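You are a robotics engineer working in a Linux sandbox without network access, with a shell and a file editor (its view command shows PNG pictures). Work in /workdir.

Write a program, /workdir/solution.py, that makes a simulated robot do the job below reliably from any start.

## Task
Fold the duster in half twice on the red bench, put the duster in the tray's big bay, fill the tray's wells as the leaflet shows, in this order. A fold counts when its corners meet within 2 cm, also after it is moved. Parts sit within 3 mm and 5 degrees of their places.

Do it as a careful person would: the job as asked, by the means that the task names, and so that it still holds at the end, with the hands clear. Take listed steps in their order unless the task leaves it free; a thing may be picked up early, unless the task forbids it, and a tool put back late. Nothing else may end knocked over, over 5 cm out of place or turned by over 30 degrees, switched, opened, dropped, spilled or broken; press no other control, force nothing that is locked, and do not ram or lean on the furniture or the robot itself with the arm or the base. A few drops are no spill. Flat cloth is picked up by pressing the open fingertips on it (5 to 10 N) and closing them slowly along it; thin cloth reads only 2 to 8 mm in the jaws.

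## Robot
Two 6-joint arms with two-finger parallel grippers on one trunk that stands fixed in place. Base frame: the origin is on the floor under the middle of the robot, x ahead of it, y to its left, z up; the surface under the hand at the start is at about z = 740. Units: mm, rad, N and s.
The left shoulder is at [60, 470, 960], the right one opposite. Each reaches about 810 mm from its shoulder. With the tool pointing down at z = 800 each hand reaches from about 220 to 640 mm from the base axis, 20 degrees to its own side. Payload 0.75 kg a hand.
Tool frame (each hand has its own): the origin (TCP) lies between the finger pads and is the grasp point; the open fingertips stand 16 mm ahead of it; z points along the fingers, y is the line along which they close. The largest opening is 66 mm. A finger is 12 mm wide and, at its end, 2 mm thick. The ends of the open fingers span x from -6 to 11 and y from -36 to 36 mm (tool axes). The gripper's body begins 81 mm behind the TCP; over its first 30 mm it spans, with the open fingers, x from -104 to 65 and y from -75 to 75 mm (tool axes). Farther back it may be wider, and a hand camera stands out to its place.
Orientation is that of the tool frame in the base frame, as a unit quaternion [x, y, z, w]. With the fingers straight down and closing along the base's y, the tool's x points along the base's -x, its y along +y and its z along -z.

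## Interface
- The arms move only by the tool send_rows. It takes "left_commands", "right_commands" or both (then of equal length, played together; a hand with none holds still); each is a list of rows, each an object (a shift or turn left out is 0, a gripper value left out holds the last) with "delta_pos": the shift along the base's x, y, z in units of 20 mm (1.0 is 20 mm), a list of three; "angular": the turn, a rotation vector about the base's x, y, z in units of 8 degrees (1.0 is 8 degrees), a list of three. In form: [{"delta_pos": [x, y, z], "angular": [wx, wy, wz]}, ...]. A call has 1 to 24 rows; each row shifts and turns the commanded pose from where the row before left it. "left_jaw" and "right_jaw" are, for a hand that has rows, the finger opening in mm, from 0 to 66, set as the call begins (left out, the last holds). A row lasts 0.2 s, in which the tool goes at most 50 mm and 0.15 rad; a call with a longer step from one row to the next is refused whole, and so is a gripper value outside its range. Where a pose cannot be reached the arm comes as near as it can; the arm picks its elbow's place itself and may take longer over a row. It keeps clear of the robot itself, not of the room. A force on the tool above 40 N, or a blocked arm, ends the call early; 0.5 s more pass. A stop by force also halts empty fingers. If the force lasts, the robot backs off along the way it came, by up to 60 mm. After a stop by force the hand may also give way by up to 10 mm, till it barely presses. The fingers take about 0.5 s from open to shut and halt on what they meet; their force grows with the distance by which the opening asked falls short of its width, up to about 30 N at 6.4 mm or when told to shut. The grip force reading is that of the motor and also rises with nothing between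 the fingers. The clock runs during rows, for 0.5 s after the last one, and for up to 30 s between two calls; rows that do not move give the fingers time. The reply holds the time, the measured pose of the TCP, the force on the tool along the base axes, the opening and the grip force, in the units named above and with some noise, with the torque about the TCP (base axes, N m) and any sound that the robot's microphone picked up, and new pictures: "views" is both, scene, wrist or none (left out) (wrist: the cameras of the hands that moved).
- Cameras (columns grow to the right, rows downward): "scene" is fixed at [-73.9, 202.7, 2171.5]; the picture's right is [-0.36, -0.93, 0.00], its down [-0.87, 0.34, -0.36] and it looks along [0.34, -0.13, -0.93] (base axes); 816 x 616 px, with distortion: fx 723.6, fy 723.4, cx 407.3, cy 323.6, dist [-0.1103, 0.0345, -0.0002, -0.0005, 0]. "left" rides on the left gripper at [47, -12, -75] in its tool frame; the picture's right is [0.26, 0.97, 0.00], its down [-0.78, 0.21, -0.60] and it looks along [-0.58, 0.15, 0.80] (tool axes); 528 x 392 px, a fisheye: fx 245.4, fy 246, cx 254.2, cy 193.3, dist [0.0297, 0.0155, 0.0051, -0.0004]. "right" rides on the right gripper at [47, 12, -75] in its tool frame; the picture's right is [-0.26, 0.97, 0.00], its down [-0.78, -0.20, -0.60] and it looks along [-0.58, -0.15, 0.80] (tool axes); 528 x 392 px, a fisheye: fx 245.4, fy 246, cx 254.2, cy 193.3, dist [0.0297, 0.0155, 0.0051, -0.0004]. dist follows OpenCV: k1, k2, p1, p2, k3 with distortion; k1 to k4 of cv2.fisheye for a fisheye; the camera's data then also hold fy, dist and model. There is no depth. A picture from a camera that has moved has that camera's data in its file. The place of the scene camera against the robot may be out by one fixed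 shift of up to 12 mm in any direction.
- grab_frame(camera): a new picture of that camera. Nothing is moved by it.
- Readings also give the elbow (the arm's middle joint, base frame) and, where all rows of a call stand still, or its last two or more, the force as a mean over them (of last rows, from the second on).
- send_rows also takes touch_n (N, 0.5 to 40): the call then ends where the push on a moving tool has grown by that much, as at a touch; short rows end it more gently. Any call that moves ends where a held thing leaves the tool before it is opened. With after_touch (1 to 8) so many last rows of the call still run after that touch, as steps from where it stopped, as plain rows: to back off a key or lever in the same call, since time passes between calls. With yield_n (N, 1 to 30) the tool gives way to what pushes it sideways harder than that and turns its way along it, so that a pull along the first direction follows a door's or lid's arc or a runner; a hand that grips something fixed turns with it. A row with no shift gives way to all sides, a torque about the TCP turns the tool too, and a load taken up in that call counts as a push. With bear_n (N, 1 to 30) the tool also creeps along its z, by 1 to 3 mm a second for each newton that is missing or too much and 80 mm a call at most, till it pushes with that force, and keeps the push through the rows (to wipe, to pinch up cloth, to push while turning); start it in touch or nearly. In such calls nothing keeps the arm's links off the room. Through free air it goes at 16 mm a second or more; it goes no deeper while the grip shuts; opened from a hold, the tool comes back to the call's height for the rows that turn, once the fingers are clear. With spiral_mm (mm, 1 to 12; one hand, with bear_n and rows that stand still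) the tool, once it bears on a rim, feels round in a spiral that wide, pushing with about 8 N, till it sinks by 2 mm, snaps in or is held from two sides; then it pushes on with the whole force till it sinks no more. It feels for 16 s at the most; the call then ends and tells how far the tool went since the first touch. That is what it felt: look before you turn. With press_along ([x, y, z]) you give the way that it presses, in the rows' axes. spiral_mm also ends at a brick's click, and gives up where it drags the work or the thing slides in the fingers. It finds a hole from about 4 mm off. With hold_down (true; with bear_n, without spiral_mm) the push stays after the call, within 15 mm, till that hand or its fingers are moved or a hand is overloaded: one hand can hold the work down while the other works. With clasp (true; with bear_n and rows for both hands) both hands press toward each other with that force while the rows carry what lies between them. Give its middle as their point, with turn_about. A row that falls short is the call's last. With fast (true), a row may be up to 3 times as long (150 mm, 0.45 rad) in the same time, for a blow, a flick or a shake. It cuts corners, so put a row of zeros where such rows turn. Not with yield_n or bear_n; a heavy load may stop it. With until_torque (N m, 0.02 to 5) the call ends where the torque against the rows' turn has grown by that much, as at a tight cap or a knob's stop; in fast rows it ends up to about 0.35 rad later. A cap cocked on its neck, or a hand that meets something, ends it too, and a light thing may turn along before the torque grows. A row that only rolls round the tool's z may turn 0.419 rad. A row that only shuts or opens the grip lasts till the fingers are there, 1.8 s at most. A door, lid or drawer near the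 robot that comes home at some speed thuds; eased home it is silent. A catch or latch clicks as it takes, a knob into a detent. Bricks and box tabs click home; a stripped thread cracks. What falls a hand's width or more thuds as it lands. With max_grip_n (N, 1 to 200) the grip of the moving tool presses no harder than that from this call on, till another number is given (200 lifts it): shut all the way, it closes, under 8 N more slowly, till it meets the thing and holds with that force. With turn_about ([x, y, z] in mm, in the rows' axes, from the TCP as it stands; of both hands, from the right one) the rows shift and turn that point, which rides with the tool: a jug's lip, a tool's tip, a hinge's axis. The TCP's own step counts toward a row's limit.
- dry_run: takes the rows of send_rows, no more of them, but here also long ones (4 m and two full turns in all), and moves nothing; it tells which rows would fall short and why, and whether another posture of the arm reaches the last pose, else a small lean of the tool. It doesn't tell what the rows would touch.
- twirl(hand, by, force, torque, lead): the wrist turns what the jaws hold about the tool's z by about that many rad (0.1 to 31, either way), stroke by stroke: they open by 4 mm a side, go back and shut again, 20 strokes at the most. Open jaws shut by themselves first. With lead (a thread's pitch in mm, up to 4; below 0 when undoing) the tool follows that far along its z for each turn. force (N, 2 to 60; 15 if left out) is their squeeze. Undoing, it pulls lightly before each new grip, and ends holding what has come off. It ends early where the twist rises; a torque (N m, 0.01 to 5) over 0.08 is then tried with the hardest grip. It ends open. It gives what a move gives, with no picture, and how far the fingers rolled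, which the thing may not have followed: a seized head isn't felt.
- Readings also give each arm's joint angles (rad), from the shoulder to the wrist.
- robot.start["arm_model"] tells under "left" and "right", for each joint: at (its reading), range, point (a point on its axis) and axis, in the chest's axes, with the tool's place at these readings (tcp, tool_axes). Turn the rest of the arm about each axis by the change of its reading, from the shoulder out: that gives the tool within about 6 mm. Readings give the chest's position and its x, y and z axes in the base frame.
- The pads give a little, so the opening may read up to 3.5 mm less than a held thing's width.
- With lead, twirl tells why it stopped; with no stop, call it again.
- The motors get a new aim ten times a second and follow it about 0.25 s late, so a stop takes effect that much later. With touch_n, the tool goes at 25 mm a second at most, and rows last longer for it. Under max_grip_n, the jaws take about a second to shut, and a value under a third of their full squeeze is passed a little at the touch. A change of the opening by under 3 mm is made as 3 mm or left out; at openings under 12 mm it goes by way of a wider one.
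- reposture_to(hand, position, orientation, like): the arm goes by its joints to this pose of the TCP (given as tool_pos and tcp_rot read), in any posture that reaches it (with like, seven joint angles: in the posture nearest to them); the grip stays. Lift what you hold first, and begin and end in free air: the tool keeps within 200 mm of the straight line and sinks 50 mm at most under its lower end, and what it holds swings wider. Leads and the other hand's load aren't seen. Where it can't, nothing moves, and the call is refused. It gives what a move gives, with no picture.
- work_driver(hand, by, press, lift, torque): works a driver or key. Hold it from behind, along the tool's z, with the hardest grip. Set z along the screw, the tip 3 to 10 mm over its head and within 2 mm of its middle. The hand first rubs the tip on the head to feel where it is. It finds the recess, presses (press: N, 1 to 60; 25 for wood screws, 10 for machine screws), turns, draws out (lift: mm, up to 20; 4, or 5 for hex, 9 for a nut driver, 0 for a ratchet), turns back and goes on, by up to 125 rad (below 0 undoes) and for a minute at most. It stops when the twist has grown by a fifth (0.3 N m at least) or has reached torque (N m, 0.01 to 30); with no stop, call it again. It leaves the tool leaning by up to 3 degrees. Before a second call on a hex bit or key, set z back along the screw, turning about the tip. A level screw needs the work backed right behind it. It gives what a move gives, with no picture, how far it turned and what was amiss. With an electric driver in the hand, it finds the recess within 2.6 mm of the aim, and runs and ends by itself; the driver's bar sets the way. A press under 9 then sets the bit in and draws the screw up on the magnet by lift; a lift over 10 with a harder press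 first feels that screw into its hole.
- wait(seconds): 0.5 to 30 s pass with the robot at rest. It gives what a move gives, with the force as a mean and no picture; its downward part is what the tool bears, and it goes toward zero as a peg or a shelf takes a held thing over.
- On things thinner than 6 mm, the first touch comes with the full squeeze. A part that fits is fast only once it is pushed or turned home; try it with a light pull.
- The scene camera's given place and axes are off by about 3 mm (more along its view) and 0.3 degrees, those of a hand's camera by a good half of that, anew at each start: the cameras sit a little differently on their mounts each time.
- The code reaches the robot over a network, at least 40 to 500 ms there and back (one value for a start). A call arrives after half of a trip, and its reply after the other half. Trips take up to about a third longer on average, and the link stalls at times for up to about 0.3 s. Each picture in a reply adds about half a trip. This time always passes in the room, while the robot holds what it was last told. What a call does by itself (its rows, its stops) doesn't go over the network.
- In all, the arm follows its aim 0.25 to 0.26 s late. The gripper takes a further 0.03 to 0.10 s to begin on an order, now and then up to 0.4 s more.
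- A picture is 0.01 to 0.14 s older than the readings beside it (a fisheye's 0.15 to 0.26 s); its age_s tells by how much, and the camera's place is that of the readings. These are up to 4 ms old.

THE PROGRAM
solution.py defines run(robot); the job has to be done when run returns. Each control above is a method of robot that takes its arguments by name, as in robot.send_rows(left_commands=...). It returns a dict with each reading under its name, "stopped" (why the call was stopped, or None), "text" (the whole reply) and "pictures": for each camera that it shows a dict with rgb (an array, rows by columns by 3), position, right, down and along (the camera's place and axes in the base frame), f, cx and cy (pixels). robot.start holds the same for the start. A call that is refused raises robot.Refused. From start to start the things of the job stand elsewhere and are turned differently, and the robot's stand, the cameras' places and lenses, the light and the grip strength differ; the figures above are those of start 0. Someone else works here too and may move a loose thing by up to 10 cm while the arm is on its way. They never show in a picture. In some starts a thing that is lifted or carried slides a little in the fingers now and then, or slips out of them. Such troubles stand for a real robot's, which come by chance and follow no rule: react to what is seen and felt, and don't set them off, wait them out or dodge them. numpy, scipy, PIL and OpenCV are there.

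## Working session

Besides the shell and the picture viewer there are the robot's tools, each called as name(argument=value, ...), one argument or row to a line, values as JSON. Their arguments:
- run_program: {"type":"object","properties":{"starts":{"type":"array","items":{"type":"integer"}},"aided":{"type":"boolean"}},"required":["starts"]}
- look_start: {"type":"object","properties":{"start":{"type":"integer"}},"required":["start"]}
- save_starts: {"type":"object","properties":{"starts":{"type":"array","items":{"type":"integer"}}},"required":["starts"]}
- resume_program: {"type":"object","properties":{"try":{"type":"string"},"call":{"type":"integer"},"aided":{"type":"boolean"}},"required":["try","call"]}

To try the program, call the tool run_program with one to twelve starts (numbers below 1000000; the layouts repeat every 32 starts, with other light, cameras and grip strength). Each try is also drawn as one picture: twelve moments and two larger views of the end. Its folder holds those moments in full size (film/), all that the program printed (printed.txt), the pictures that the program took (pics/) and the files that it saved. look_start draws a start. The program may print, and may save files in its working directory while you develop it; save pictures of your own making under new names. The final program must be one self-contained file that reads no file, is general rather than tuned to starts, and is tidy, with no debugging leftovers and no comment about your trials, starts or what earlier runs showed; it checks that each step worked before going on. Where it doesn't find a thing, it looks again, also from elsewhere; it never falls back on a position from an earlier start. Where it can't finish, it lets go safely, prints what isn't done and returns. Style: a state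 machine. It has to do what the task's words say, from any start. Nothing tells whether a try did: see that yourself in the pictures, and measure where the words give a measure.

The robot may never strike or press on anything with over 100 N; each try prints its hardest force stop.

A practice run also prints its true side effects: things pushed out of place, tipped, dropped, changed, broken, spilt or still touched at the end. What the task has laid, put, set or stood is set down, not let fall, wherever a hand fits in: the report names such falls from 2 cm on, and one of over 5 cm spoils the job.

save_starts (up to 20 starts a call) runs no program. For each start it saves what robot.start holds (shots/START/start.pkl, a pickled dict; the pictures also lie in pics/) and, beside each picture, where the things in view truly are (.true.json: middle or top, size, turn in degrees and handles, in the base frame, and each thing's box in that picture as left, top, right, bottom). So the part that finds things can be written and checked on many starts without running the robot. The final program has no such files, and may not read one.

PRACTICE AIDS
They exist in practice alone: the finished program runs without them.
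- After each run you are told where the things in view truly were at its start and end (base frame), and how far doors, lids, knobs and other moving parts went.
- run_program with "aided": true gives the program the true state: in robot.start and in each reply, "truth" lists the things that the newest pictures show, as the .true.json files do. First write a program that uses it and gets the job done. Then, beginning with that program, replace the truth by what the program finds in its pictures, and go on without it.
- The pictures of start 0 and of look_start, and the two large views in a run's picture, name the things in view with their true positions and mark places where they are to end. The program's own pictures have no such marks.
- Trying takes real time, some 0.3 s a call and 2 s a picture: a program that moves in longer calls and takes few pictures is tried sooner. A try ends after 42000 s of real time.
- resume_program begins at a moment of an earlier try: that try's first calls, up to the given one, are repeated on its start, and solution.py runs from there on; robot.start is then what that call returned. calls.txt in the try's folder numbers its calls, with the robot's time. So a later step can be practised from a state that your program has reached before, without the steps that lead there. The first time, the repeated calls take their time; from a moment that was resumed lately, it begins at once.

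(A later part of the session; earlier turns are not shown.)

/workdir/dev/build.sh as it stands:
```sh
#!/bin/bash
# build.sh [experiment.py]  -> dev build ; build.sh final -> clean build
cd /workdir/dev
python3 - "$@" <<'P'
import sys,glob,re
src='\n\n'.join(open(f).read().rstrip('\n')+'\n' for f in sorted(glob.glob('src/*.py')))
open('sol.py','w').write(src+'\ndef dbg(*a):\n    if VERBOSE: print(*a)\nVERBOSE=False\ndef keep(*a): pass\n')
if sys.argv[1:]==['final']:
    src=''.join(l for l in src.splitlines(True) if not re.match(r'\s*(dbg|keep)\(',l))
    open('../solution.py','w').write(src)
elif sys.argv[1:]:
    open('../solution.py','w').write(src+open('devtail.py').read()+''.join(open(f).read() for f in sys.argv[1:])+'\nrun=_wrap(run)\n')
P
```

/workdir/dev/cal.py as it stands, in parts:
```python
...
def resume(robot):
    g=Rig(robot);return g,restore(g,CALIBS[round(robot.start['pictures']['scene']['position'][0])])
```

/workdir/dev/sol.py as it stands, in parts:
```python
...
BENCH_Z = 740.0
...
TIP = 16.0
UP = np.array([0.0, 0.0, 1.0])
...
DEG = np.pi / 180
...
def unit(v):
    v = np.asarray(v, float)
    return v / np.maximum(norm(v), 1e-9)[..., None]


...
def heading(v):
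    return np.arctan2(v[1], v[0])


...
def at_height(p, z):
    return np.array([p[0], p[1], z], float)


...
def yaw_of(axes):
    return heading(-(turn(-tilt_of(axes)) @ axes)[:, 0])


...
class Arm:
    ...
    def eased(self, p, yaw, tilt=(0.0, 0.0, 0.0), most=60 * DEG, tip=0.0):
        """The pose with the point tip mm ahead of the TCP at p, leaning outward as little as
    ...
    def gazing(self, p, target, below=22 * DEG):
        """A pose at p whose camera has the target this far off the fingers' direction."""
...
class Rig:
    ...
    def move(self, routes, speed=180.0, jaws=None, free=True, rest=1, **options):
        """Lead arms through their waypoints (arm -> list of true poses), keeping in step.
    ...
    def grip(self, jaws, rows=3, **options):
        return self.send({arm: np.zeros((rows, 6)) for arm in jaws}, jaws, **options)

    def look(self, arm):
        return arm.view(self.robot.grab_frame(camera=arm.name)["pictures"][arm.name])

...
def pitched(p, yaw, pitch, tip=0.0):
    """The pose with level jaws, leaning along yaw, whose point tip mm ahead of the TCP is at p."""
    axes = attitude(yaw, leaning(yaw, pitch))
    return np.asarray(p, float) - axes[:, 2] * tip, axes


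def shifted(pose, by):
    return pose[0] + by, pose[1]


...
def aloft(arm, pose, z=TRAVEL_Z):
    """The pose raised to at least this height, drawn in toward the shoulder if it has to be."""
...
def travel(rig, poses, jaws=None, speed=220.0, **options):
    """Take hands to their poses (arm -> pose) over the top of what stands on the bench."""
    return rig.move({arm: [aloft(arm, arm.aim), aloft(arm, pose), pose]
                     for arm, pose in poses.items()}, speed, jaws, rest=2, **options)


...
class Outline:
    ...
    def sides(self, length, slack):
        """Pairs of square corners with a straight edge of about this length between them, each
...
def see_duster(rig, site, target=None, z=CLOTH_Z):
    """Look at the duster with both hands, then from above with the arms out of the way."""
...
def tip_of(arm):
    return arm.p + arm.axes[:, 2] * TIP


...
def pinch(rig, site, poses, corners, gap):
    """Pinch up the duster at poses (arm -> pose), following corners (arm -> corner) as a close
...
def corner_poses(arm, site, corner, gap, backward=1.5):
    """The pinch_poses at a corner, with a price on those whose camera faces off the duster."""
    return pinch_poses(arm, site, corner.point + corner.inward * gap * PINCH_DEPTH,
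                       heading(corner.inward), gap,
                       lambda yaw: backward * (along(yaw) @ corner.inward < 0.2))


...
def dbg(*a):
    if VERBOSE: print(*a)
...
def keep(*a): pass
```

```bash
cd /workdir/dev; cat src/55_parts.py; for f in common.py devtail.py lane.py exp9.py exp10.py exp6.py mkcal.py; do echo "#### $f"; cat $f; done
```

```text
# ---------------------------------------------------------------- handling the parts

GRIP_HEIGHTS = {"soap bottle": 55, "oil bottle": 55, "beeswax tin": 35, "cork rubber": 43}
STICK_GRIP_HEIGHT = 48
PART_GRIP_N = 40
WELL_DEPTH = TRAY_PLATE_Z - TRAY_FLOOR_Z


def grip_point(part):
    if part.lean > 45 * DEG:
        return at_height(part.middle + part.axes[:, 2] * 6,
                         max(part.middle[2] + 4, part.skin()[:, 2].min() + 18))
    return part.foot + part.axes[:, 2] * GRIP_HEIGHTS.get(part.name, STICK_GRIP_HEIGHT)


def width_along(part, direction):
    return np.ptp(np.concatenate(part.shape.pieces) @ (direction @ part.axes))


def hand_for(held, part):
    """The pose of a hand that gives a part, held so in it, this pose."""
    axes = part.axes @ held.axes.T
    return part.foot - axes @ held.foot, axes


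def plan_grasp(arm, site, part, to_seat):
    """A pose to take the part in, with the jaws' opening; to_seat asks for the upright grasp
    that the wells leave room for."""
    shape, point = part.shape, grip_point(part)
    bearing, lying = arm.bearing(point), abs(part.lean - np.pi / 2) < 45 * DEG
    facing = heading(-part.axes[:, 2] if lying else part.axes[:, 0])
    if lying:
        yaws = facing + np.array([0, np.pi])
    elif shape.round:
        yaws = np.arange(-180, 180, 10) * DEG
    else:
        yaws = facing + np.arange(0, 2 * np.pi - 0.1, shape.period if to_seat else np.pi / 2)

    def cost(yaw, pitch):
        if lying:
            return abs(pitch * np.cos(yaw - facing) - 45 * DEG)
        if to_seat:
            return abs(pitch) * 9 + abs(wrap(yaw)) if 0 <= pitch < 11 * DEG else np.inf
        return abs(pitch - 10 * DEG) + 0.2 * abs(wrap(yaw - bearing))

    for play, margin in ((26, 9), (16, 6), (12, 2)):
        gap = min(OPEN, max(shape.size) + play)
        pose = best_pose(arm, point, cost, gap, site.blocks(but=part.name), margin=margin, yaws=yaws,
                         also=lambda pose: arm.slack(*shifted(pose, UP * 25)) > -0.02)
        if pose:
            return pose, gap
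    return None


def backed(pose, part, extra):
    """The pose from which the fingers slide over the part to grasp it."""
    depth = part.skin()[:, 2].max() - pose[0][2] + TIP
    way = unit(UP - pose[1][:, 2])
    return shifted(pose, way * (depth + extra) / way[2])


def sight_part(rig, site, name, views):
    part = find_part(name, views, site, near=site.parts[name].middle)
    if part is None:
        raise Trouble(f"the {name} is not where it was")
    site.parts[name] = part
    return part


def feel_held(rig, arm, held, spread=(2, 1.5, 1.5, 1.5, 4, 3)):
    """Look how a part sits in the jaws."""
    view = rig.look(arm)
    if arm.gap < min(held.shape.size) - 7:
        raise Trouble(f"the {held.name} is not in the {arm.name} hand")
    return trace(held.carried(view.tool), [view], spread, view.tool[1], (9, 6, 4, 2)).within(view.tool), view


def take_part(rig, site, arm, name, to_seat):
    """Close in on a part, looking anew after each move, and grasp it. Gives its pose in the hand."""
    part = site.parts[name]
    for extra in (60, 14, 14, 14):
        plan = plan_grasp(arm, site, part, to_seat)
        if plan is None:
            raise Trouble(f"the {arm.name} hand has no way to grasp the {name}")
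        hover = backed(plan[0], part, extra)
        if norm((hover[0] - arm.p)[:2]) > 30 or norm(turn_of(hover[1] @ arm.axes.T)) > 20 * DEG:
            travel(rig, {arm: hover}, jaws={arm: OPEN})
        rig.settle({arm: hover}, within=2.5, tries=2)
        before, part = part, sight_part(rig, site, name, [rig.look(arm)])
        plan = plan_grasp(arm, site, part, to_seat)
        if (plan and extra < 60 and norm(part.middle - before.middle) < 8
                and norm(turn_of(plan[0][1] @ arm.axes.T)) < 20 * DEG):
            break
    else:
        raise Trouble(f"the {name} does not keep still")
    pose, gap = plan
    rig.move({arm: [backed(pose, part, 6)]}, jaws={arm: gap})
    rig.move({arm: [pose]}, speed=70)
    rig.settle({arm: pose}, within=1.5, tries=2)
    rig.grip({arm: 0}, rows=5, max_grip_n=PART_GRIP_N)
    dbg("grasp", name, arm.name, arm.gap, width_along(part, pose[1][:, 1]), arm.p - pose[0], yaw_of(pose[1]) / DEG, norm(tilt_of(pose[1])) / DEG)
    if not -6 < arm.gap - width_along(part, pose[1][:, 1]) < 3:
        raise Trouble(f"the jaws did not shut squarely on the {name}")
    held = part.within((arm.p, arm.axes))
    return feel_held(rig, arm, held.nudged(np.r_[0, -held.middle[1], 0, 0, 0, 0]), (2, 1, 0.5, 1, 2, 3))[0]


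def low_route(arm, site, held, start, end, via):
    """Poses from start to end by way of a point, each as low as what stands there allows,
    and a cost that grows with their height; None if there is no such way."""
    blocks = site.blocks(but=held.name)
    yaws = [arm.spell(*pose)[3] for pose in (start, end)]
    tilts = [tilt_of(pose[1]) @ rot_z(yaw) for pose, yaw in zip((start, end), yaws)]
    corners = np.array([start[0], via, end[0]])
    run = np.r_[0, np.cumsum(norm(np.diff(corners, axis=0)) + 1e-3)]
    count = 2 + int(max(run[-1] / 22, abs(yaws[1] - yaws[0]) / 0.12, norm(tilts[1] - tilts[0]) / 0.12))
    poses, lifts = [], []
    for share in np.linspace(0, 1, count):
        axes = (rot_z(np.interp(share, (0, 1), yaws))
                @ turn(tilts[0] + (tilts[1] - tilts[0]) * share) @ DOWN)
        p = np.array([np.interp(share * run[-1], run, values) for values in corners.T])
        skin = held.carried((p, axes)).skin()
        drop = UP * (BENCH_Z - skin[:, 2].min())
        lift = next((lift for lift in (14, 28, 42, 56, 76, 110)
                     if min(block.distance(skin + drop + UP * lift).min() for block in blocks) > 9
                     and room((p + drop + UP * lift, axes), arm.gap, blocks) > 7), None)
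        if (lift is None or arm.slack(p + drop + UP * lift, axes) < -0.04
                or 0 < share < 1 and outside_by(to_local(site.bench, p), 0, 0, *BENCH_SIZE) > -30):
            return None
        poses.append((p + drop, axes))
        lifts.append(lift)
    lifts = ndimage.maximum_filter1d(lifts, 3)
    return ((lifts + 20.0) ** 2).sum(), [shifted(pose, UP * lift) for pose, lift in zip(poses, lifts)]


def carry(rig, site, arm, held, goal):
    """Carry a part to just over the hand's goal, round other things rather than high over them."""
    start = arm.aim
    aside = np.cross(UP, unit(goal[0] - start[0]))
    vias = [start[0] + (goal[0] - start[0]) * share + aside * by for share, by
            in [(0.5, 0)] + list(itertools.product((0.1, 0.5, 0.95), (-140, -70, 70, 140)))]
    routes = list(filter(None, (low_route(arm, site, held, start, goal, via) for via in vias)))
    route = (min(routes, key=lambda route: route[0])[1] if routes else
             [shifted(start, UP * 25), aloft(arm, start, TRAVEL_Z + 10), aloft(arm, goal, TRAVEL_Z + 10)])
    dbg("carry", len(routes), [int(held.carried(pose).foot[2] - BENCH_Z) for pose in route])
    if not rig.move({arm: route}, speed=130) and arm.gap < min(held.shape.size) - 7:
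        raise Trouble(f"the {held.name} slipped out of the {arm.name} hand")
    if rig.halt:
        raise Trouble(f"the {held.name} could not be carried: {rig.halt}")


def let_go(rig, arm, part, play):
    rig.grip({arm: min(OPEN, arm.gap + play)}, rows=3)
    arm.resync()
    rig.move({arm: [backed(arm.aim, part, 20)]}, speed=70)


def stand_part(rig, site, arm, held, spots):
    """Stand a held part on the first of the spots that has room, as upright as the grasp allows."""
    blocks = site.blocks(but=held.name)
    now = held.carried(arm.aim)
    righting = turn(unit(np.cross(now.axes[:, 2], UP)) * now.lean) @ now.axes
    for spot in spots:
        if min(block.distance(spot) for block in blocks) < 62:
            continue
        own_yaw = yaw_of(righting @ held.axes.T)
        for swing in sorted(np.arange(-160, 161, 20) * DEG, key=abs):
            part = Part(held.name, spot, rot_z(arm.bearing(spot) + swing - own_yaw) @ righting)
            pose = hand_for(held, part)
            if room(pose, arm.gap + 20, blocks) > 10 and arm.slack(*pose) > 0.05:
                return set_down(rig, site, arm, held, part)
    raise Trouble(f"there is no room to stand the {held.name}")


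def set_down(rig, site, arm, held, part):
    carry(rig, site, arm, held, hand_for(held, part))
    held, _ = feel_held(rig, arm, held)
    pose = hand_for(held, part)
    dbg("set down", held.foot, turn_of(held.axes) / DEG, part.foot)
    rig.settle({arm: shifted(pose, UP * 9)}, within=2, tries=2)
    rig.move({arm: [shifted(pose, -UP * 3)]}, speed=30, free=False)
    dbg("   down", arm.p - pose[0], arm.force)
    site.parts[part.name] = part
    let_go(rig, arm, part, 20)
    sight_part(rig, site, part.name, [rig.look(arm)])


def seated(site, name, like=None):
    """The part in its well, turned the one of the fitting ways that is nearest to like."""
    shape, yaw = SHAPES[name], site.tray[2]
    if like is not None:
        now = heading(like.axes[:, 0])
        yaw = now if shape.round else now + wrap(yaw - now, shape.period)
    return Part(name, site.on_tray(*WELLS[name][:2], TRAY_FLOOR_Z), rot_z(yaw))


def tray_in_view(site, view, hidden=(), reaches=(10, 6, 4, 2)):
    """The tray's place as a close view shows it, and how much higher it seems there."""
    view = copy.copy(view)
    view.clear = view.clear.copy()
    for part in hidden:
        if view.sees(part.skin()).any():
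            outline = view.project(part.outline(view)[:, 0]).astype(np.int32)
            cv2.fillConvexPoly(view.clear, cv2.convexHull(outline), 0)
    view.clear = cv2.erode(view.clear, disc(3))
    model = np.r_[TRAY_INNER_EDGES, rectangle_edges(0, 0, *TRAY_SIZE, TRAY_RIM_Z, 40, 5, outward=-1)]
    light = np.sqrt(edge_images(view)[2]) * 12
    mean = np.r_[site.tray, 0]
    place, misses = mean, None
    for reach in reaches:
        edges = model @ rot_z(place[2]).T
        edges[:, 0] += place[[0, 1, 3]]
        found, pixels, normals = snap(view, light, edges, reach, 6)

        def misses(values, own=model[found, 0], pixels=pixels, normals=normals):
            return ((view.project(to_world(values, own) + UP * values[3]) - pixels) * normals).sum(1)
        place = improve([(np.r_[:4], misses)], place, mean, np.array([4, 4, 0.03, 2]),
                        max(0.6, reach / 4), steps=3)
    dbg("   tray", place * [1, 1, 57.3, 1], len(misses(place)), (abs(misses(place)) < 1).sum())
    if (abs(misses(place)) < 1).sum() < 20:
        raise Trouble("the tray is not where it was")
    return place[:3], place[3]


def line_up(rig, site, arm, held):
    """Bring the part down to just over its well, comparing the two in the hand's pictures.

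    Each step goes downward, since the joints' friction spoils a step that turns back.
    Gives the part's pose in the hand, and the hand's pose with the part home.
    """
    others = [part for name, part in site.parts.items() if name != held.name]
    for height in (9, 6, 3.5, 1.5, None):
        held, view = feel_held(rig, arm, held)
        part = held.carried(view.tool)
        site.tray, rise = tray_in_view(site, view, others + [part])
        goal = seated(site, held.name, like=part)
        pose = shifted(hand_for(held, goal), UP * rise)
        off = part.foot - at_height(goal.foot, TRAY_PLATE_Z + rise)
        dbg("   off", off, turn_of(part.axes @ goal.axes.T) / DEG, "held", held.foot, held.axes[:, 2] / DEG, rise)
        if height is None or (norm(off[:2]) < 1.2 and off[2] < 5
                              and norm(turn_of(part.axes @ goal.axes.T)) < 2 * DEG):
            return held, pose
        rig.move({arm: [shifted(pose, UP * (WELL_DEPTH + height))]}, speed=50, rest=2)


def seat_part(rig, site, arm, held):
    """Carry a held part to its well, lower it in and let it go."""
    name = held.name
    goal = seated(site, name, like=held.carried((arm.p, attitude(site.tray[2]))))
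    carry(rig, site, arm, held, hand_for(held, goal))
    for _ in range(10):
        held, pose = line_up(rig, site, arm, held)
        rig.move({arm: [shifted(pose, UP * (WELL_DEPTH - 7))]}, speed=25, free=False)
        dbg("   in", arm.p - pose[0], arm.force)
        if arm.p[2] - pose[0][2] > WELL_DEPTH - 3.5:
            rig.send({arm: np.zeros((3, 6))}, bear_n=5, spiral_mm=4)
            arm.resync()
            dbg("   felt", arm.p - pose[0], arm.force)
        if arm.p[2] - pose[0][2] < WELL_DEPTH - 3.5:
            rig.move({arm: [(at_height(arm.aim[0], pose[0][2] - 1), pose[1])]}, speed=25, free=False)
            dbg("   home", arm.p - pose[0], arm.force)
            if arm.p[2] - pose[0][2] < 6:
                site.parts[name] = seated(site, name)
                return let_go(rig, arm, site.parts[name], 11)
        rig.move({arm: [shifted(pose, UP * (WELL_DEPTH + 16))]}, speed=50, rest=2)
    raise Trouble(f"the {name} does not go into its well")
#### common.py

def tr(robot,tag=''):
    d=robot.truth.get('duster')
    if not d: return
    dbg('TRUTH',tag,np.array(d['own_corners']).astype(int).tolist(),d.get('lies_open'),d['top_z'],{k:v for k,v in d.items() if k not in('name','centre','corners','top_z','own_corners','lies_open','box')})
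    return np.array(d['own_corners'])
#### devtail.py


# ---- development only
import pickle as _pk, traceback as _tb, time as _time, base64 as _b64, zlib as _zl
_LOG=[];_TXT=open('log.txt','w');_STATE=[]
def dbg(*a):
    with np.printoptions(precision=1,suppress=True,linewidth=200):
        _TXT.write('[%d] '%(len(_LOG)-1)+' '.join(('%.2f'%x if isinstance(x,(float,np.floating)) else str(x)) for x in a)+'\n');_TXT.flush()
def _pack(r):
    r=dict(r);r.pop('text',None)
    r['pictures']={k:{**p,'rgb':cv2.imencode('.png',np.ascontiguousarray(p['rgb']))[1]} for k,p in r.get('pictures',{}).items()}
    return r
class _Rec:
    n=0
    def __init__(s,robot):
        _Rec.me=s;s._r=robot;s.start=robot.start
        for c in ('left','right','scene'):
            if c not in s.start['pictures']: s.start['pictures'][c]=robot.grab_frame(camera=c)['pictures'][c];_Rec.n+=1
        s.Refused=robot.Refused;_LOG.append(('start',{},_pack(robot.start)));s.truth={};s._t(robot.start)
    def _t(s,r):
        t=r.get('truth') or []
        for x in (t['things'] if isinstance(t,dict) else t): s.truth[x['name']]=x
    def __getattr__(s,n):
        def f(**k):
            r=getattr(s._r,n)(**k);_LOG.append((n,k,_pack(r)));s._t(r);s.last=r;_Rec.n+=1
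            for l in r['text'].split('\n'):
                if l and not l.startswith(('t:','left_','right_','chest','picture','truth','taken')) and 'joints allow' not in l and 'stops so far' not in l: dbg('   >>',l[:250])
            return r
        return f
def _wrap(main):
    def run(robot):
        try: main(_Rec(robot))
        except Exception: dbg(_tb.format_exc());print(_tb.format_exc()[-100:])
        _pk.dump((_LOG,_STATE),open('log.pkl','wb'))
    return run
def keep(*a):
    if a[0] in('outline','truth'):
        d=_Rec.me.truth.get('duster');C=None
        if d:
            C=np.array(d['own_corners']);D=norm(C[:,None]-C)[np.triu_indices(4,1)]
            dbg('   TRUTH',a[1] if a[0]=='truth' else '',C.astype(int).tolist(),d.get('lies_open'),D[D<70].round(),{k:v for k,v in d.items() if k not in('name','centre','corners','top_z','own_corners','lies_open','box')} or '')
        if a[0]=='outline': a=('outline',a[1].points,[(k.point,k.angle) for k in a[1].corners()],C)
    _STATE.append((len(_LOG)-1,_Rec.n)+a)
def restore(rig,c):
    rig.scene_error=np.array(c[2])
    for a,e in zip(rig.arms,c[3:]): a.error=np.array(e);a.resync()
    return Site(np.array(c[0]),np.array(c[1]))
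#### lane.py

def clear_lane(g,site,o):
    L=g.left
    def inway(p,m=0): return (p[0]<site.front+420+m and p[1]<site.lane+240+m) or norm((o.points-p)[:,:2]).min()<80+m
    for n in sorted(WELLS,key=lambda n:-site.parts[n].foot[1]):
        p=site.parts[n].foot
        if not inway(p): continue
        spots=Grid((site.front+60,760),(100,site.bench[1]+600),20).points(BENCH_Z).reshape(-1,3)
        spots=sorted([s for s in spots if not inway(s,25) and 280<norm((s-L.shoulder)[:2])<660],key=lambda s:norm(s-p))
        stand_part(g,site,L,take_part(g,site,L,n,False),spots)
#### exp9.py

def first(g,site,o):
    shakes=0
    for k in range(5):
        ok=False
        try:
            hold=take_side(g,site,o) if o.area>.6*DUSTER**2 else None
            if not hold: shakes+=1;hold=shake_out(g,site,o,shakes-1)
            ok=fold(hold,DUSTER,site.lane)
        except Trouble as e:
            dbg('TROUBLE',e);put_down_duster(g,site)
        o=see_duster(g,site)
        if ok: dbg('STRIP');return o
def second(g,site,o):
    hold=take_end(g,site,o)
    ok=fold(hold,DUSTER/2,site.lane/2-40);o=see_duster(g,site);dbg('FOLD2',ok)
    if not ok: return
    C=tr(g.robot).mean(0)
    stow(g,site,min(o.corners(),key=lambda k:norm(k.point-C)))
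    see_duster(g,site,site.on_tray(63,0),755)
def run(robot):
    g=Rig(robot);L,R=g.arms
    site,views=survey(g)
    for n in WELLS: site.parts[n]=find_part(n,views,site)
    o=see_duster(g,site,site.on_bench(-100,-20))
    clear_lane(g,site,o);travel(g,{L:L.rest})
    o=first(g,site,o)
    if o: second(g,site,o)
#### exp10.py

GAP=44
def run(robot):
    g,site=resume(robot);L,R=g.arms
    o=see_duster(g,site)
    S=o.sides(150,30);S.sort(key=lambda s:s[1].point[1])
    (_,a,b),(_,c,d)=S[0],S[-1]
    mid=(a.point+b.point+c.point+d.point)/4;u=unit(c.point+d.point-a.point-b.point)
    yaw=heading(u)-np.pi/2;f=site.front
    dbg(mid,yaw/DEG)
    travel(g,{L:L.gazing((330,300,900),(350,0,790),below=5*DEG)})
    pose=next(p for p in (pitched(at_height(mid,741),yaw,t*DEG,TIP) for t in range(0,50,5)) if R.reaches(*p))
    pinch(g,site,{R:pose},{},GAP)
    def at(x,y,h,yaw=np.pi/2): return R.eased(np.array([x,y,740+h]),yaw,tip=TIP)
    for r in ([at(*mid[:2],80,yaw)],[at(mid[0],0,200,yaw)],[at(f+40,-40,220),at(f-25,-40,200)],[at(f-10,-40,125),at(f+70,-40,80)],[at(f+190,-40,40),at(f+225,-40,8)]):
        g.move({R:r},speed=80,rest=2);g.look(L);keep('truth',str(R.gap))
    g.grip({R:24},rows=4);g.move({R:[shifted(R.aim,UP*60)]},speed=80);g.look(L);keep('truth','open')
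    o=see_duster(g,site)
    far=sorted(o.corners(),key=lambda k:-k.point[0])[:2]
    sp=o.points[np.argmax(o.points[:,0]-10*abs(o.points[:,1]-o.middle[1]))]
    travel(g,{L:L.gazing((400,130,950),site.on_tray(63,60),below=5*DEG)})
    pinch(g,site,{R:pitched(at_height(sp-[20,0,0],741),np.pi/2,0,TIP)},{},50)
    B=site.on_tray(63,0)
    for r in ([at(sp[0]-80,sp[1],190)],[at(B[0],B[1]+150,180,0)],[at(B[0],B[1]+130,160,0),at(B[0],B[1]+40,120,0)],[at(B[0],B[1]-60,60,0),at(B[0],B[1]-75,20,0)]):
        g.move({R:r},speed=80,rest=2);g.look(L);keep('truth',str(R.gap))
    g.grip({R:20},rows=4);g.move({R:[shifted(R.aim,UP*60)]},speed=80);g.look(R);keep('truth','open')
    see_duster(g,site,site.on_tray(63,0),755)
#### exp6.py

def run(robot):
    g=Rig(robot);L,R=g.arms
    site,views=survey(g)
    for n in WELLS: site.parts[n]=find_part(n,views,site)
    travel(g,{R:R.rest})
    spots=Grid((site.front+50,560),(-140,60),20).points(BENCH_Z).reshape(-1,3)
    spots=sorted([s for s in spots if R.slack(s+UP*55,attitude(0))>.08],key=lambda s:norm(s[:2]-[370,-20]))
    for n in WELLS:
        try:
            held=take_part(g,site,L,n,False)
            stand_part(g,site,L,held,spots)
            travel(g,{L:L.rest})
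            held=take_part(g,site,R,n,True)
            seat_part(g,site,R,held)
            g.look(R);t=robot.truth[n];dbg('RESULT',n,t['centre'],t['yaw'],t['tilt'],robot.truth['wooden kit tray']['centre'])
        except Trouble as e:
            dbg('TROUBLE',e);g.look(L);g.look(R);g.overview();dbg(robot.truth[n])
            if min(L.gap,R.gap)>8: break
            site.parts.pop(n);travel(g,{a:a.rest for a in g.arms})
    travel(g,{a:a.rest for a in g.arms})
#### mkcal.py
# mkcal.py run start ... : calibrations keyed by the scene camera's place
import sys
from lib import *
out={}
for st in sys.argv[2:]:
    l=Log(sys.argv[1],st)
    c=[s for s in l.S if s[2]=='calib'][-1][3:]
    out[round(l.L[0][2]['pictures']['scene']['position'][0])]=[np.round(x,4).tolist() for x in c]
open('cal.py','w').write('\nCALIBS='+repr(out)+'''
def resume(robot):
    g=Rig(robot);return g,restore(g,CALIBS[round(robot.start['pictures']['scene']['position'][0])])
''')
```

View /workdir/start0/pics/000_scene.png

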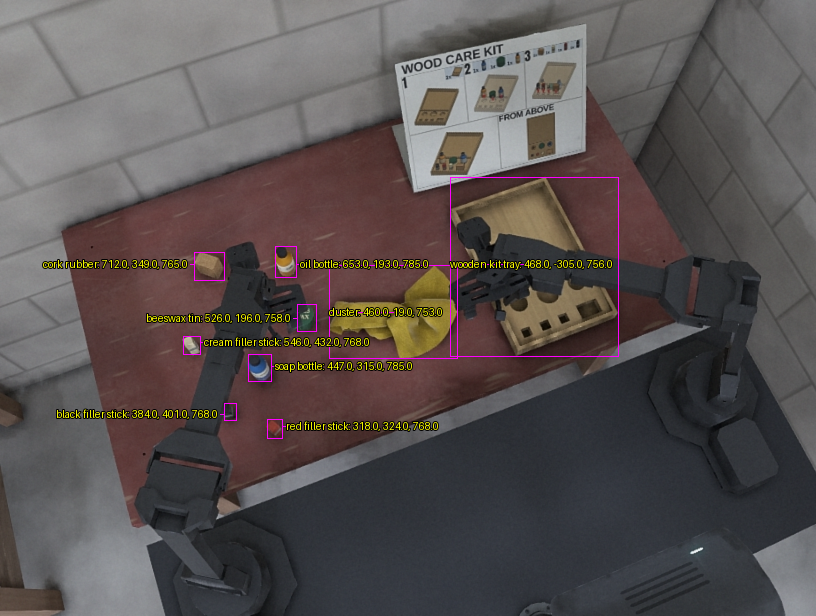

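```bash
cd /workdir/dev; cat lib.py v1.py lg.py; python3 lg.py 18 26 183 195 | cut -c1-220; python3 lg.py 18 26 0 40 | grep fine | cut -c1-80;  python3 lg.py 18 21 0 40 | grep fine | cut -c1-80; python3 lg.py 18 21 245 251 | cut -c1-220; which gcc g++ cc; python3 -c "import mujoco" 
```

```text
import pickle,json,numpy as np,cv2
def load(s):
    d=pickle.load(open(f'/workdir/shots/{s}/start.pkl','rb'))
    T={}
    for c in ['left','right','scene']:
        for t in json.load(open(f'/workdir/shots/{s}/pics/000_{c}.true.json'))['things']: T[t['name']]=t
    return d,T
def loadpic(path):
    p=json.load(open(path[:-4]+'.json')); p['rgb']=cv2.imread(path)[:,:,::-1].copy(); return p
class Cam:
    def __init__(s,p):
        s.p=np.array(p['position'],float); R=np.array([p['right'],p['down'],p['along']],float).T
        u,_,v=np.linalg.svd(R); s.R=u@v
        s.f=np.array([p['f'],p.get('fy',p['f'])]); s.c=np.array([p['cx'],p['cy']]); s.d=np.array(p['dist'],float); s.fish=p['model']=='fisheye'; s.rgb=p['rgb']
        s.K=np.array([[s.f[0],0,s.c[0]],[0,s.f[1],s.c[1]],[0,0,1]])
    def proj(s,P):
        P=np.asarray(P,float); q=(P-s.p)@s.R
        if s.fish:
            r=np.hypot(q[...,0],q[...,1])+1e-9; t=np.arctan2(r,q[...,2]); t2=t*t
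            td=t*(1+t2*(s.d[0]+t2*(s.d[1]+t2*(s.d[2]+t2*s.d[3]))))
            return q[...,:2]*(td/r)[...,None]*s.f+s.c
        x=q[...,0]/q[...,2]; y=q[...,1]/q[...,2]; r2=x*x+y*y; k1,k2,p1,p2,k3=s.d
        g=1+r2*(k1+r2*(k2+r2*k3))
        return np.stack([x*g+2*p1*x*y+p2*(r2+2*x*x),y*g+p1*(r2+2*y*y)+2*p2*x*y],-1)*s.f+s.c
    def rays(s,uv):
        uv=np.asarray(uv,float); sh=uv.shape[:-1]; a=uv.reshape(-1,1,2)
        n=(cv2.fisheye.undistortPoints(a,s.K,s.d) if s.fish else cv2.undistortPoints(a,s.K,s.d)).reshape(-1,2)
        r=np.c_[n,np.ones(len(n))]; r/=np.linalg.norm(r,axis=1)[:,None]
        return (r@s.R.T).reshape(sh+(3,))
    def hit(s,uv,z):
        r=s.rays(uv); return s.p+r*((z-s.p[2])/r[...,2])[...,None]
    def plane(s,o,u,v,w,h,interp=cv2.INTER_CUBIC):
        P=np.asarray(o,float)+np.arange(w)[None,:,None]*np.asarray(u,float)+np.arange(h)[:,None,None]*np.asarray(v,float)
        m=s.proj(P).astype(np.float32)
        return cv2.remap(s.rgb,m[...,0],m[...,1],interp)
    def top(s,x0,x1,y0,y1,z,res=1.):
        return s.plane([x1,y1,z],[0,-res,0],[-res,0,0],int((y1-y0)/res),int((x1-x0)/res))
def save(n,rgb): cv2.imwrite('/workdir/tmp/'+n,np.ascontiguousarray(rgb[:,:,::-1]) if rgb.ndim==3 else rgb)
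def grid(ims,n):
    ims=list(ims)
    while len(ims)%n: ims.append(np.zeros_like(ims[0]))
    return np.vstack([np.hstack(ims[i:i+n]) for i in range(0,len(ims),n)])
def label(im,t):
    im=np.ascontiguousarray(im); cv2.putText(im,str(t),(3,14),0,.5,(0,255,255),1); return im
import glob
np.set_printoptions(suppress=True,linewidth=180,precision=2)
def rundir(n,s=None):
    return sorted(glob.glob(f'/workdir/runs/{int(n):03d}_start{s if s is not None else "*"}')+glob.glob(f'/workdir/runs/{int(n):03d}_start{s}_*'))[0]
class Log:
    def __init__(s,n,st=None):
        s.dir=rundir(n,st);s.L,s.S=pickle.load(open(s.dir+'/log.pkl','rb'))
    def reply(s,i):
        r=dict(s.L[i][2]);r['pictures']={k:{**p,'rgb':cv2.imdecode(p['rgb'],1)} for k,p in r['pictures'].items()};return r
    def pic(s,i,cam=None):
        P=s.reply(i)['pictures'];return P[cam] if cam else next(iter(P.values()))
    def idx(s,cam,a=0,b=10**9): return [i for i,l in enumerate(s.L) if cam in l[2]['pictures'] and a<=i<=b]
def fitto(im,w,h): return cv2.resize(im,(w,h),interpolation=cv2.INTER_AREA if w<im.shape[1] else cv2.INTER_CUBIC)
class Off:
    "offline rig with the calibration of a run"
    def __init__(s,n,st,cal=None):
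        import sol,types
        s.l=l=Log(n,st);c=[x for x in (Log(cal,st) if cal else l).S if x[2]=='calib'][-1][3:]
        s.rig=g=sol.Rig(types.SimpleNamespace(start=l.reply(0)))
        g.scene_error=np.array(c[2])
        for a,e in zip(g.arms,c[3:]): a.error=np.array(e)
        s.site=sol.Site(np.array(c[0]),np.array(c[1]))
    def at(s,i):
        while 'left_tool_pos' not in s.l.L[i][2]: i-=1
        for a in s.rig.arms: a.read(s.l.L[i][2]);a.resync()
    def view(s,i):
        s.at(i);c,p=next(iter(s.l.reply(i)['pictures'].items()))
        return s.rig.scene_view(p) if c=='scene' else getattr(s.rig,c).view(p)
# v1.py run start first last [cam] : picture sheet
import sys
from lib import *
l=Log(sys.argv[1],sys.argv[2]);a,b=int(sys.argv[3]),int(sys.argv[4])
cams=sys.argv[5].split(',') if len(sys.argv)>5 else ['left','right','scene']
ims=[]
for i in range(a,min(b+1,len(l.L))):
    for c in l.L[i][2]['pictures']:
        if c in cams:
            p=l.pic(i,c)
            im=Cam(p).top(180,680,-430,243,742,1.2) if c=='scene' else p['rgb'][::-1,::-1]
            ims.append((im,f'{i}{c[0]}'))
n=len(ims);cols=3 if n<=6 else 4 if n<=12 else 5 if n<=25 else 6
w=1560//cols;h=w*392//528
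save('a.png',grid([label(fitto(i,w,h),t) for i,t in ims],cols))
# lg.py run start [a] [b] [exclude-regex]
import sys,re,glob
r,s=sys.argv[1:3];a=int(sys.argv[3]) if len(sys.argv)>3 else 0;b=int(sys.argv[4]) if len(sys.argv)>4 else 10**9
ex=sys.argv[5] if len(sys.argv)>5 else 'ZZZZ'
for l in open(f'/workdir/runs/{int(r):03d}_start{s}/log.txt'):
    m=re.match(r'\[(\d+)\] ',l)
    if m: i=int(m[1])
    if a<=i<=b and not re.search(r'\] (find|coarse|fine) |~~~|\^\^\^|'+ex,l) and (m or 'Error' in l or 'Trouble:' in l or 'line' in l): print(re.sub(r' +',' ',l.rstrip()).replace('array','').replace('np.float64','').replace(', ',',')[:260])
[185] released ['','']
[185] TRUTH released [[284,184,741],[289,179,742],[329,-110,745],[331,-113,741]] 0.49 [7. 5.]
[190] see 0.54 [162.7 317.7] [(332,-116,95),(474,-103,90),(437,212,92),(287,181,92)]
[190] TRUTH [[284,184,741],[289,179,742],[329,-110,745],[331,-113,741]] 0.49 [7. 5.]
[190] STRIP
[190] take end 2 0.33 left [ 332.7 -116. 742. ] [ 474.6 -103.4 742. ]
[193] close look right [0.9 0.6 0. ] 88
[195] pressed [('r',137,1,([3.2,4. ,1.4]),([-6.,-7.,9.]),(([24.1,-7.2]),-4))]
[249] see 0.53 [154.7 321.5] [(337,-100,92),(477,-99,87),(471,220,92),(322,212,96)]
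[249] TRUTH [[313,213,741],[333,-97,750],[328,-86,754],[318,202,751]] 0.47 [16. 13.]
[249] STRIP
[249] take end 1 0.27 left [ 337.4 -100.6 742. ] [477.4 -99.5 742. ]which: no gcc in (/usr/local/sbin:/usr/local/bin:/usr/sbin:/usr/bin:/sbin:/bin)
which: no g++ in (/usr/local/sbin:/usr/local/bin:/usr/sbin:/usr/bin:/sbin:/bin)
which: no cc in (/usr/local/sbin:/usr/local/bin:/usr/sbin:/usr/bin:/sbin:/bin)
```

```bash
cd /workdir/dev; cat > exp11.py <<'E'

GAP=50
def run(robot):
    g,site=resume(robot);L,R=g.arms
    o=see_duster(g,site)
    S=o.sides(150,30);S.sort(key=lambda s:s[1].point[1])
    (_,D,E),(_,B,A)=S[0],S[-1]
    mid=(A.point+D.point)/2;u=unit(D.point-A.point)
    travel(g,{R:R.gazing((470,-260,900),(380,50,780),below=10*DEG)})
    pose=corner_poses(L,site,A,GAP)[0][1]
    pinch(g,site,{L:pose},{L:A},GAP)
    s=at_height(tip_of(L),BENCH_Z);r=(mid-s)@u;y0=yaw_of(L.axes);y1=2*heading(u)-y0
    dbg(s,r,y0/DEG,y1/DEG)
    for f,h in ((.1,60),(.3,100),(.5,115),(.7,100),(.88,55),(.97,22),(1,7)):
        g.move({L:[L.eased(s+u*2*r*f+UP*h,y0+(y1-y0)*f,tip=TIP)]},speed=80,rest=2);g.look(R);keep('truth',str(L.gap))
    g.look(L)
    g.grip({L:24},rows=4);g.look(R);g.move({L:[aloft(L,shifted(L.aim,UP*60),0)]},speed=80);g.look(R);g.look(L);keep('truth','open')
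    o=see_duster(g,site)
E
./build.sh common.py cal.py exp11.py
```

```text
(no output)
```

resume_program(
  try="018_start26",
  call=190,
  aided=true,
)

```text
start 26: the program ran to its end; ended at 440 s after 40 calls; force stops 0; side effects: none; picture: runs/020_start26/film.png
truly, at the start (base frame, mm): duster middle [457.0, 16.0, 755.0], its own corners [[454.0, 121.0, 741.0], [462.0, 9.0, 741.0], [518.0, -122.0, 744.0], [423.0, 57.0, 741.0]], 24% lying open; red bench top [590.0, 0.0, 740.0], turned -90.0 degrees; tray's big bay top [531.0, -305.0, 748.0], turned -90.0 degrees; oil bottle middle [310.0, 277.0, 785.0], turned -172.0 degrees; beeswax tin middle [637.0, 425.0, 758.0], turned -25.0 degrees; soap bottle middle [734.0, 329.0, 785.0], turned 58.0 degrees; red filler stick middle [385.0, 264.0, 768.0], turned -122.0 degrees; cream filler stick middle [552.0, 263.0, 768.0], turned -63.0 degrees; cork rubber middle [392.0, 422.0, 765.0], turned -34.0 degrees; wooden kit tray middle [468.0, -305.0, 756.0], turned -90.0 degrees
truly, at the end (base frame, mm): duster middle [371.0, -57.0, 747.0], its own corners [[351.0, -74.0, 759.0], [343.0, -85.0, 762.0], [315.0, -109.0, 741.0], [321.0, -109.0, 740.0]], 20% lying open; red bench top [590.0, 0.0, 740.0], turned -90.0 degrees; tray's big bay top [531.0, -305.0, 748.0], turned -90.0 degrees; oil bottle middle [320.0, 342.0, 785.0], turned -159.0 degrees; beeswax tin middle [637.0, 425.0, 758.0], turned -25.0 degrees; soap bottle middle [734.0, 329.0, 785.0], turned 58.0 degrees; black filler stick middle [449.0, 508.0, 768.0], turned 47.0 degrees; red filler stick middle [457.0, 343.0, 768.0], turned -109.0 degrees; cream filler stick middle [558.0, 343.0, 768.0], turned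 -13.0 degrees; cork rubber middle [392.0, 422.0, 765.0], turned -34.0 degrees; wooden kit tray middle [468.0, -305.0, 756.0], turned -90.0 degrees
```

```bash
cd /workdir/dev; ls ../runs | tail -2; python3 lg.py 20 26; python3 v1.py 20 26 8 100
```

```text
019_start26
020_start26
[5] see 0.51 [162.5 318.2] [(333,-115,98),(474,-103,89),(436,213,93),(287,182,88)]
[5] TRUTH [[284,184,741],[289,179,742],[329,-110,745],[331,-113,741]] 0.49 [7. 5.]
[8] close look left [ 0.7 -0.3 0. ] 96
[10] pressed [('l',-36,0,([ 0.4,-1.3,-0.6]),([-1.,0.,12.]),(([23.7,-0.7]),0))]
[13] pinched [2.7] ['']
[13] TRUTH pinched [[283,187,758],[294,180,764],[322,-105,745],[327,-107,741]] 0.46 [14. 7.]
[13] [305.7 171.5 740. ] 137.49 -36.37 -126.36
[15] TRUTH 2.7 [[290,162,801],[300,154,807],[322,-105,745],[327,-107,741]] 0.42 [14. 7.]
[17] TRUTH 2.7 [[304,111,846],[309,99,852],[322,-105,745],[327,-107,741]] 0.32 [14. 7.]
[19] TRUTH 2.7 [[321,62,857],[323,48,864],[322,-105,745],[327,-107,741]] 0.26 [16. 7.]
[21] TRUTH 2.7 [[336,7,843],[333,-7,850],[322,-106,746],[327,-107,741]] 0.20 [16. 7.]
[23] TRUTH 2.7 [[349,-46,798],[343,-58,804],[321,-107,748],[327,-108,741]] 0.20 [15. 9.]
[25] TRUTH 2.7 [[356,-73,764],[347,-83,771],[322,-109,744],[327,-108,741]] 0.20 [15. 53. 51. 45. 44. 6.]
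[27] TRUTH 2.7 [[357,-80,745],[348,-89,752],[320,-112,741],[326,-112,740]] 0.20 [15. 49. 45. 38. 34. 6.]
[33] TRUTH open [[351,-74,759],[343,-85,762],[315,-109,741],[321,-109,740]] 0.20 [14. 53. 50. 42. 39. 6.]
[38] see 0.21 [141.9 175.1] [(347,-136,111),(466,-107,96),(473,-4,91),(318,6,107)]
[38] TRUTH [[351,-74,759],[343,-85,762],[315,-109,741],[321,-109,740]] 0.20 [14. 53. 50. 42. 39. 6.]
```

View /workdir/tmp/a.png

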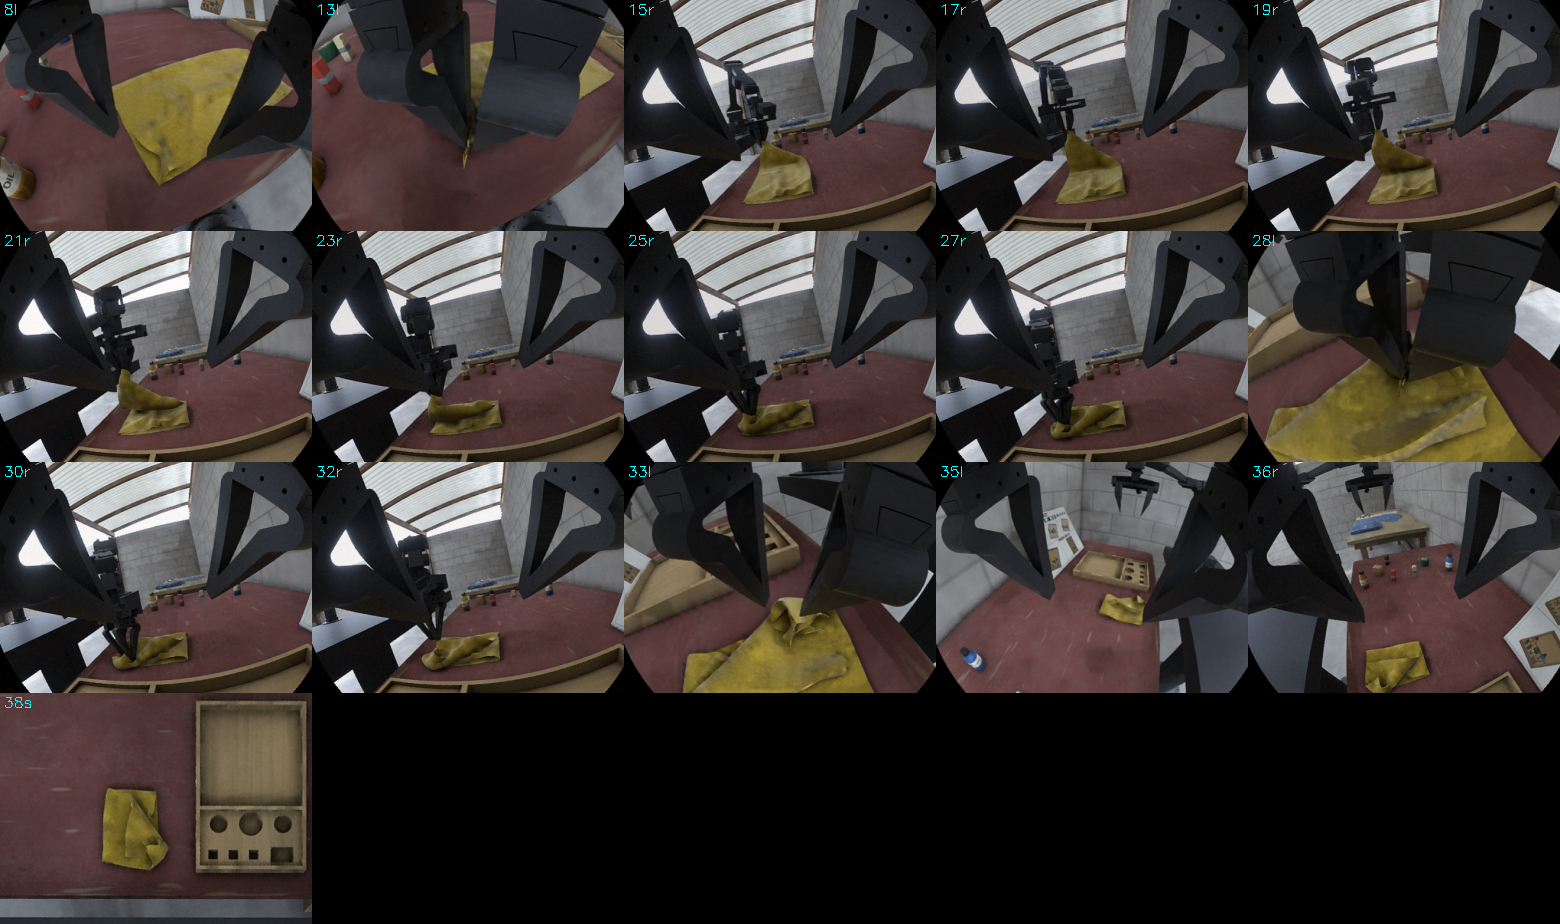

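```bash
cd /workdir/dev; cat > exp11.py <<'E'

GAP=36;IN=9;FROM=55
def run(robot):
    g,site=resume(robot);L,R=g.arms
    o=see_duster(g,site)
    S=o.sides(150,30);S.sort(key=lambda s:s[1].point[1])
    (_,D,E),(_,B,A)=S[0],S[-1]
    mid=(A.point+D.point)/2;u=unit(D.point-A.point);v=unit(B.point-A.point)
    travel(g,{R:R.gazing((540,-190,850),(380,-30,770),below=20*DEG)})
    pose=pitched(at_height(A.point+v*FROM+u*IN,741),heading(u)+np.pi/2,0,TIP)
    pinch(g,site,{L:pose},{L:A},GAP)
    s=at_height(tip_of(L),BENCH_Z);r=(mid-s)@u;y0=yaw_of(L.axes);y1=y0
    dbg(s,r,y0/DEG,y1/DEG)
    for f,h in ((.1,60),(.3,100),(.5,115),(.7,100),(.86,55),(.92,22),(.93,9)):
        g.move({L:[L.eased(s+u*2*r*f+UP*h,y0+(y1-y0)*f,tip=TIP)]},speed=80,rest=2);g.look(R);keep('truth',str(L.gap))
    g.look(L)
    g.grip({L:20},rows=4);g.look(R);g.look(L);keep('truth','open')
    g.move({L:[L.eased(s+u*(2*r+35)+UP*8,y0,tip=TIP)]},speed=40);g.look(R);keep('truth','comb')
    g.move({L:[aloft(L,shifted(L.aim,UP*60),0)]},speed=80);g.look(L)
    o=see_duster(g,site)
E
./build.sh common.py cal.py exp11.py
```

```text
(no output)
```

resume_program(
  try="018_start26",
  call=190,
  aided=true,
)

```text
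start 26: the program ran to its end; ended at 440 s after 43 calls; force stops 0; side effects: none; picture: runs/021_start26/film.png
truly, at the start (base frame, mm): duster middle [457.0, 16.0, 755.0], its own corners [[454.0, 121.0, 741.0], [462.0, 9.0, 741.0], [518.0, -122.0, 744.0], [423.0, 57.0, 741.0]], 24% lying open; red bench top [590.0, 0.0, 740.0], turned -90.0 degrees; tray's big bay top [531.0, -305.0, 748.0], turned -90.0 degrees; oil bottle middle [310.0, 277.0, 785.0], turned -172.0 degrees; beeswax tin middle [637.0, 425.0, 758.0], turned -25.0 degrees; soap bottle middle [734.0, 329.0, 785.0], turned 58.0 degrees; red filler stick middle [385.0, 264.0, 768.0], turned -122.0 degrees; cream filler stick middle [552.0, 263.0, 768.0], turned -63.0 degrees; cork rubber middle [392.0, 422.0, 765.0], turned -34.0 degrees; wooden kit tray middle [468.0, -305.0, 756.0], turned -90.0 degrees
truly, at the end (base frame, mm): duster middle [380.0, -31.0, 745.0], its own corners [[248.0, 67.0, 744.0], [341.0, -131.0, 755.0], [339.0, -146.0, 745.0], [341.0, -147.0, 741.0]], 35% lying open; red bench top [590.0, 0.0, 740.0], turned -90.0 degrees; tray's big bay top [531.0, -305.0, 748.0], turned -90.0 degrees; oil bottle middle [320.0, 342.0, 785.0], turned -159.0 degrees; beeswax tin middle [637.0, 425.0, 758.0], turned -25.0 degrees; soap bottle middle [734.0, 329.0, 785.0], turned 58.0 degrees; black filler stick middle [449.0, 508.0, 768.0], turned 47.0 degrees; red filler stick middle [457.0, 343.0, 768.0], turned -109.0 degrees; cream filler stick middle [558.0, 343.0, 768.0], turned -13.0 degrees; cork rubber middle [392.0, 422.0, 765.0], turned -34.0 degrees; wooden kit tray middle [468.0, -305.0, 756.0], turned -90.0 degrees
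```

```bash
cd /workdir/dev; python3 lg.py 21 26 6; python3 v1.py 21 26 8 100
```

```text
[9] close look left [0.6 0.4 0. ] 91
[11] pressed [('l',9,0,([ 0.4,-1.1,-0.3]),([-4.,4.,12.]),(([44.1,34. ]),45))]
[14] pinched [1.5] ['']
[14] TRUTH pinched [[284,195,741],[289,188,757],[330,-111,746],[332,-113,741]] 0.49 [18. 6.]
[14] [342.7 186. 740. ] 146.22 8.64 8.64
[16] TRUTH 1.5 [[284,195,741],[291,163,800],[330,-111,746],[332,-113,741]] 0.49 [67. 6.]
[18] TRUTH 1.5 [[284,195,741],[301,102,850],[330,-111,746],[332,-113,741]] 0.46 [6.]
[20] TRUTH 1.5 [[284,195,741],[307,34,860],[330,-111,746],[332,-113,741]] 0.42 [6.]
[22] TRUTH 1.5 [[264,145,749],[320,-27,844],[330,-111,746],[332,-113,741]] 0.37 [6.]
[24] TRUTH 1.5 [[257,122,743],[324,-67,795],[330,-111,746],[332,-113,741]] 0.35 [66. 6.]
[26] TRUTH 1.5 [[252,108,743],[327,-85,762],[329,-112,748],[331,-113,741]] 0.35 [30. 35. 7.]
[28] TRUTH 1.5 [[251,106,743],[331,-84,756],[329,-112,745],[331,-113,741]] 0.35 [30. 33. 5.]
[32] TRUTH open [[251,108,743],[332,-85,758],[329,-108,745],[331,-109,741]] 0.35 [27. 29. 5.]
[34] TRUTH comb [[248,67,744],[341,-131,756],[339,-146,745],[341,-147,741]] 0.35 [19. 22. 5.]
[41] see 0.36 [182.7 271.5] [(340,-149,96),(484,-123,95),(467,29,122),(297,94,147),(251,64,89)]
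[41] TRUTH [[248,67,744],[341,-131,755],[339,-146,745],[341,-147,741]] 0.35 [18. 21. 5.]
```

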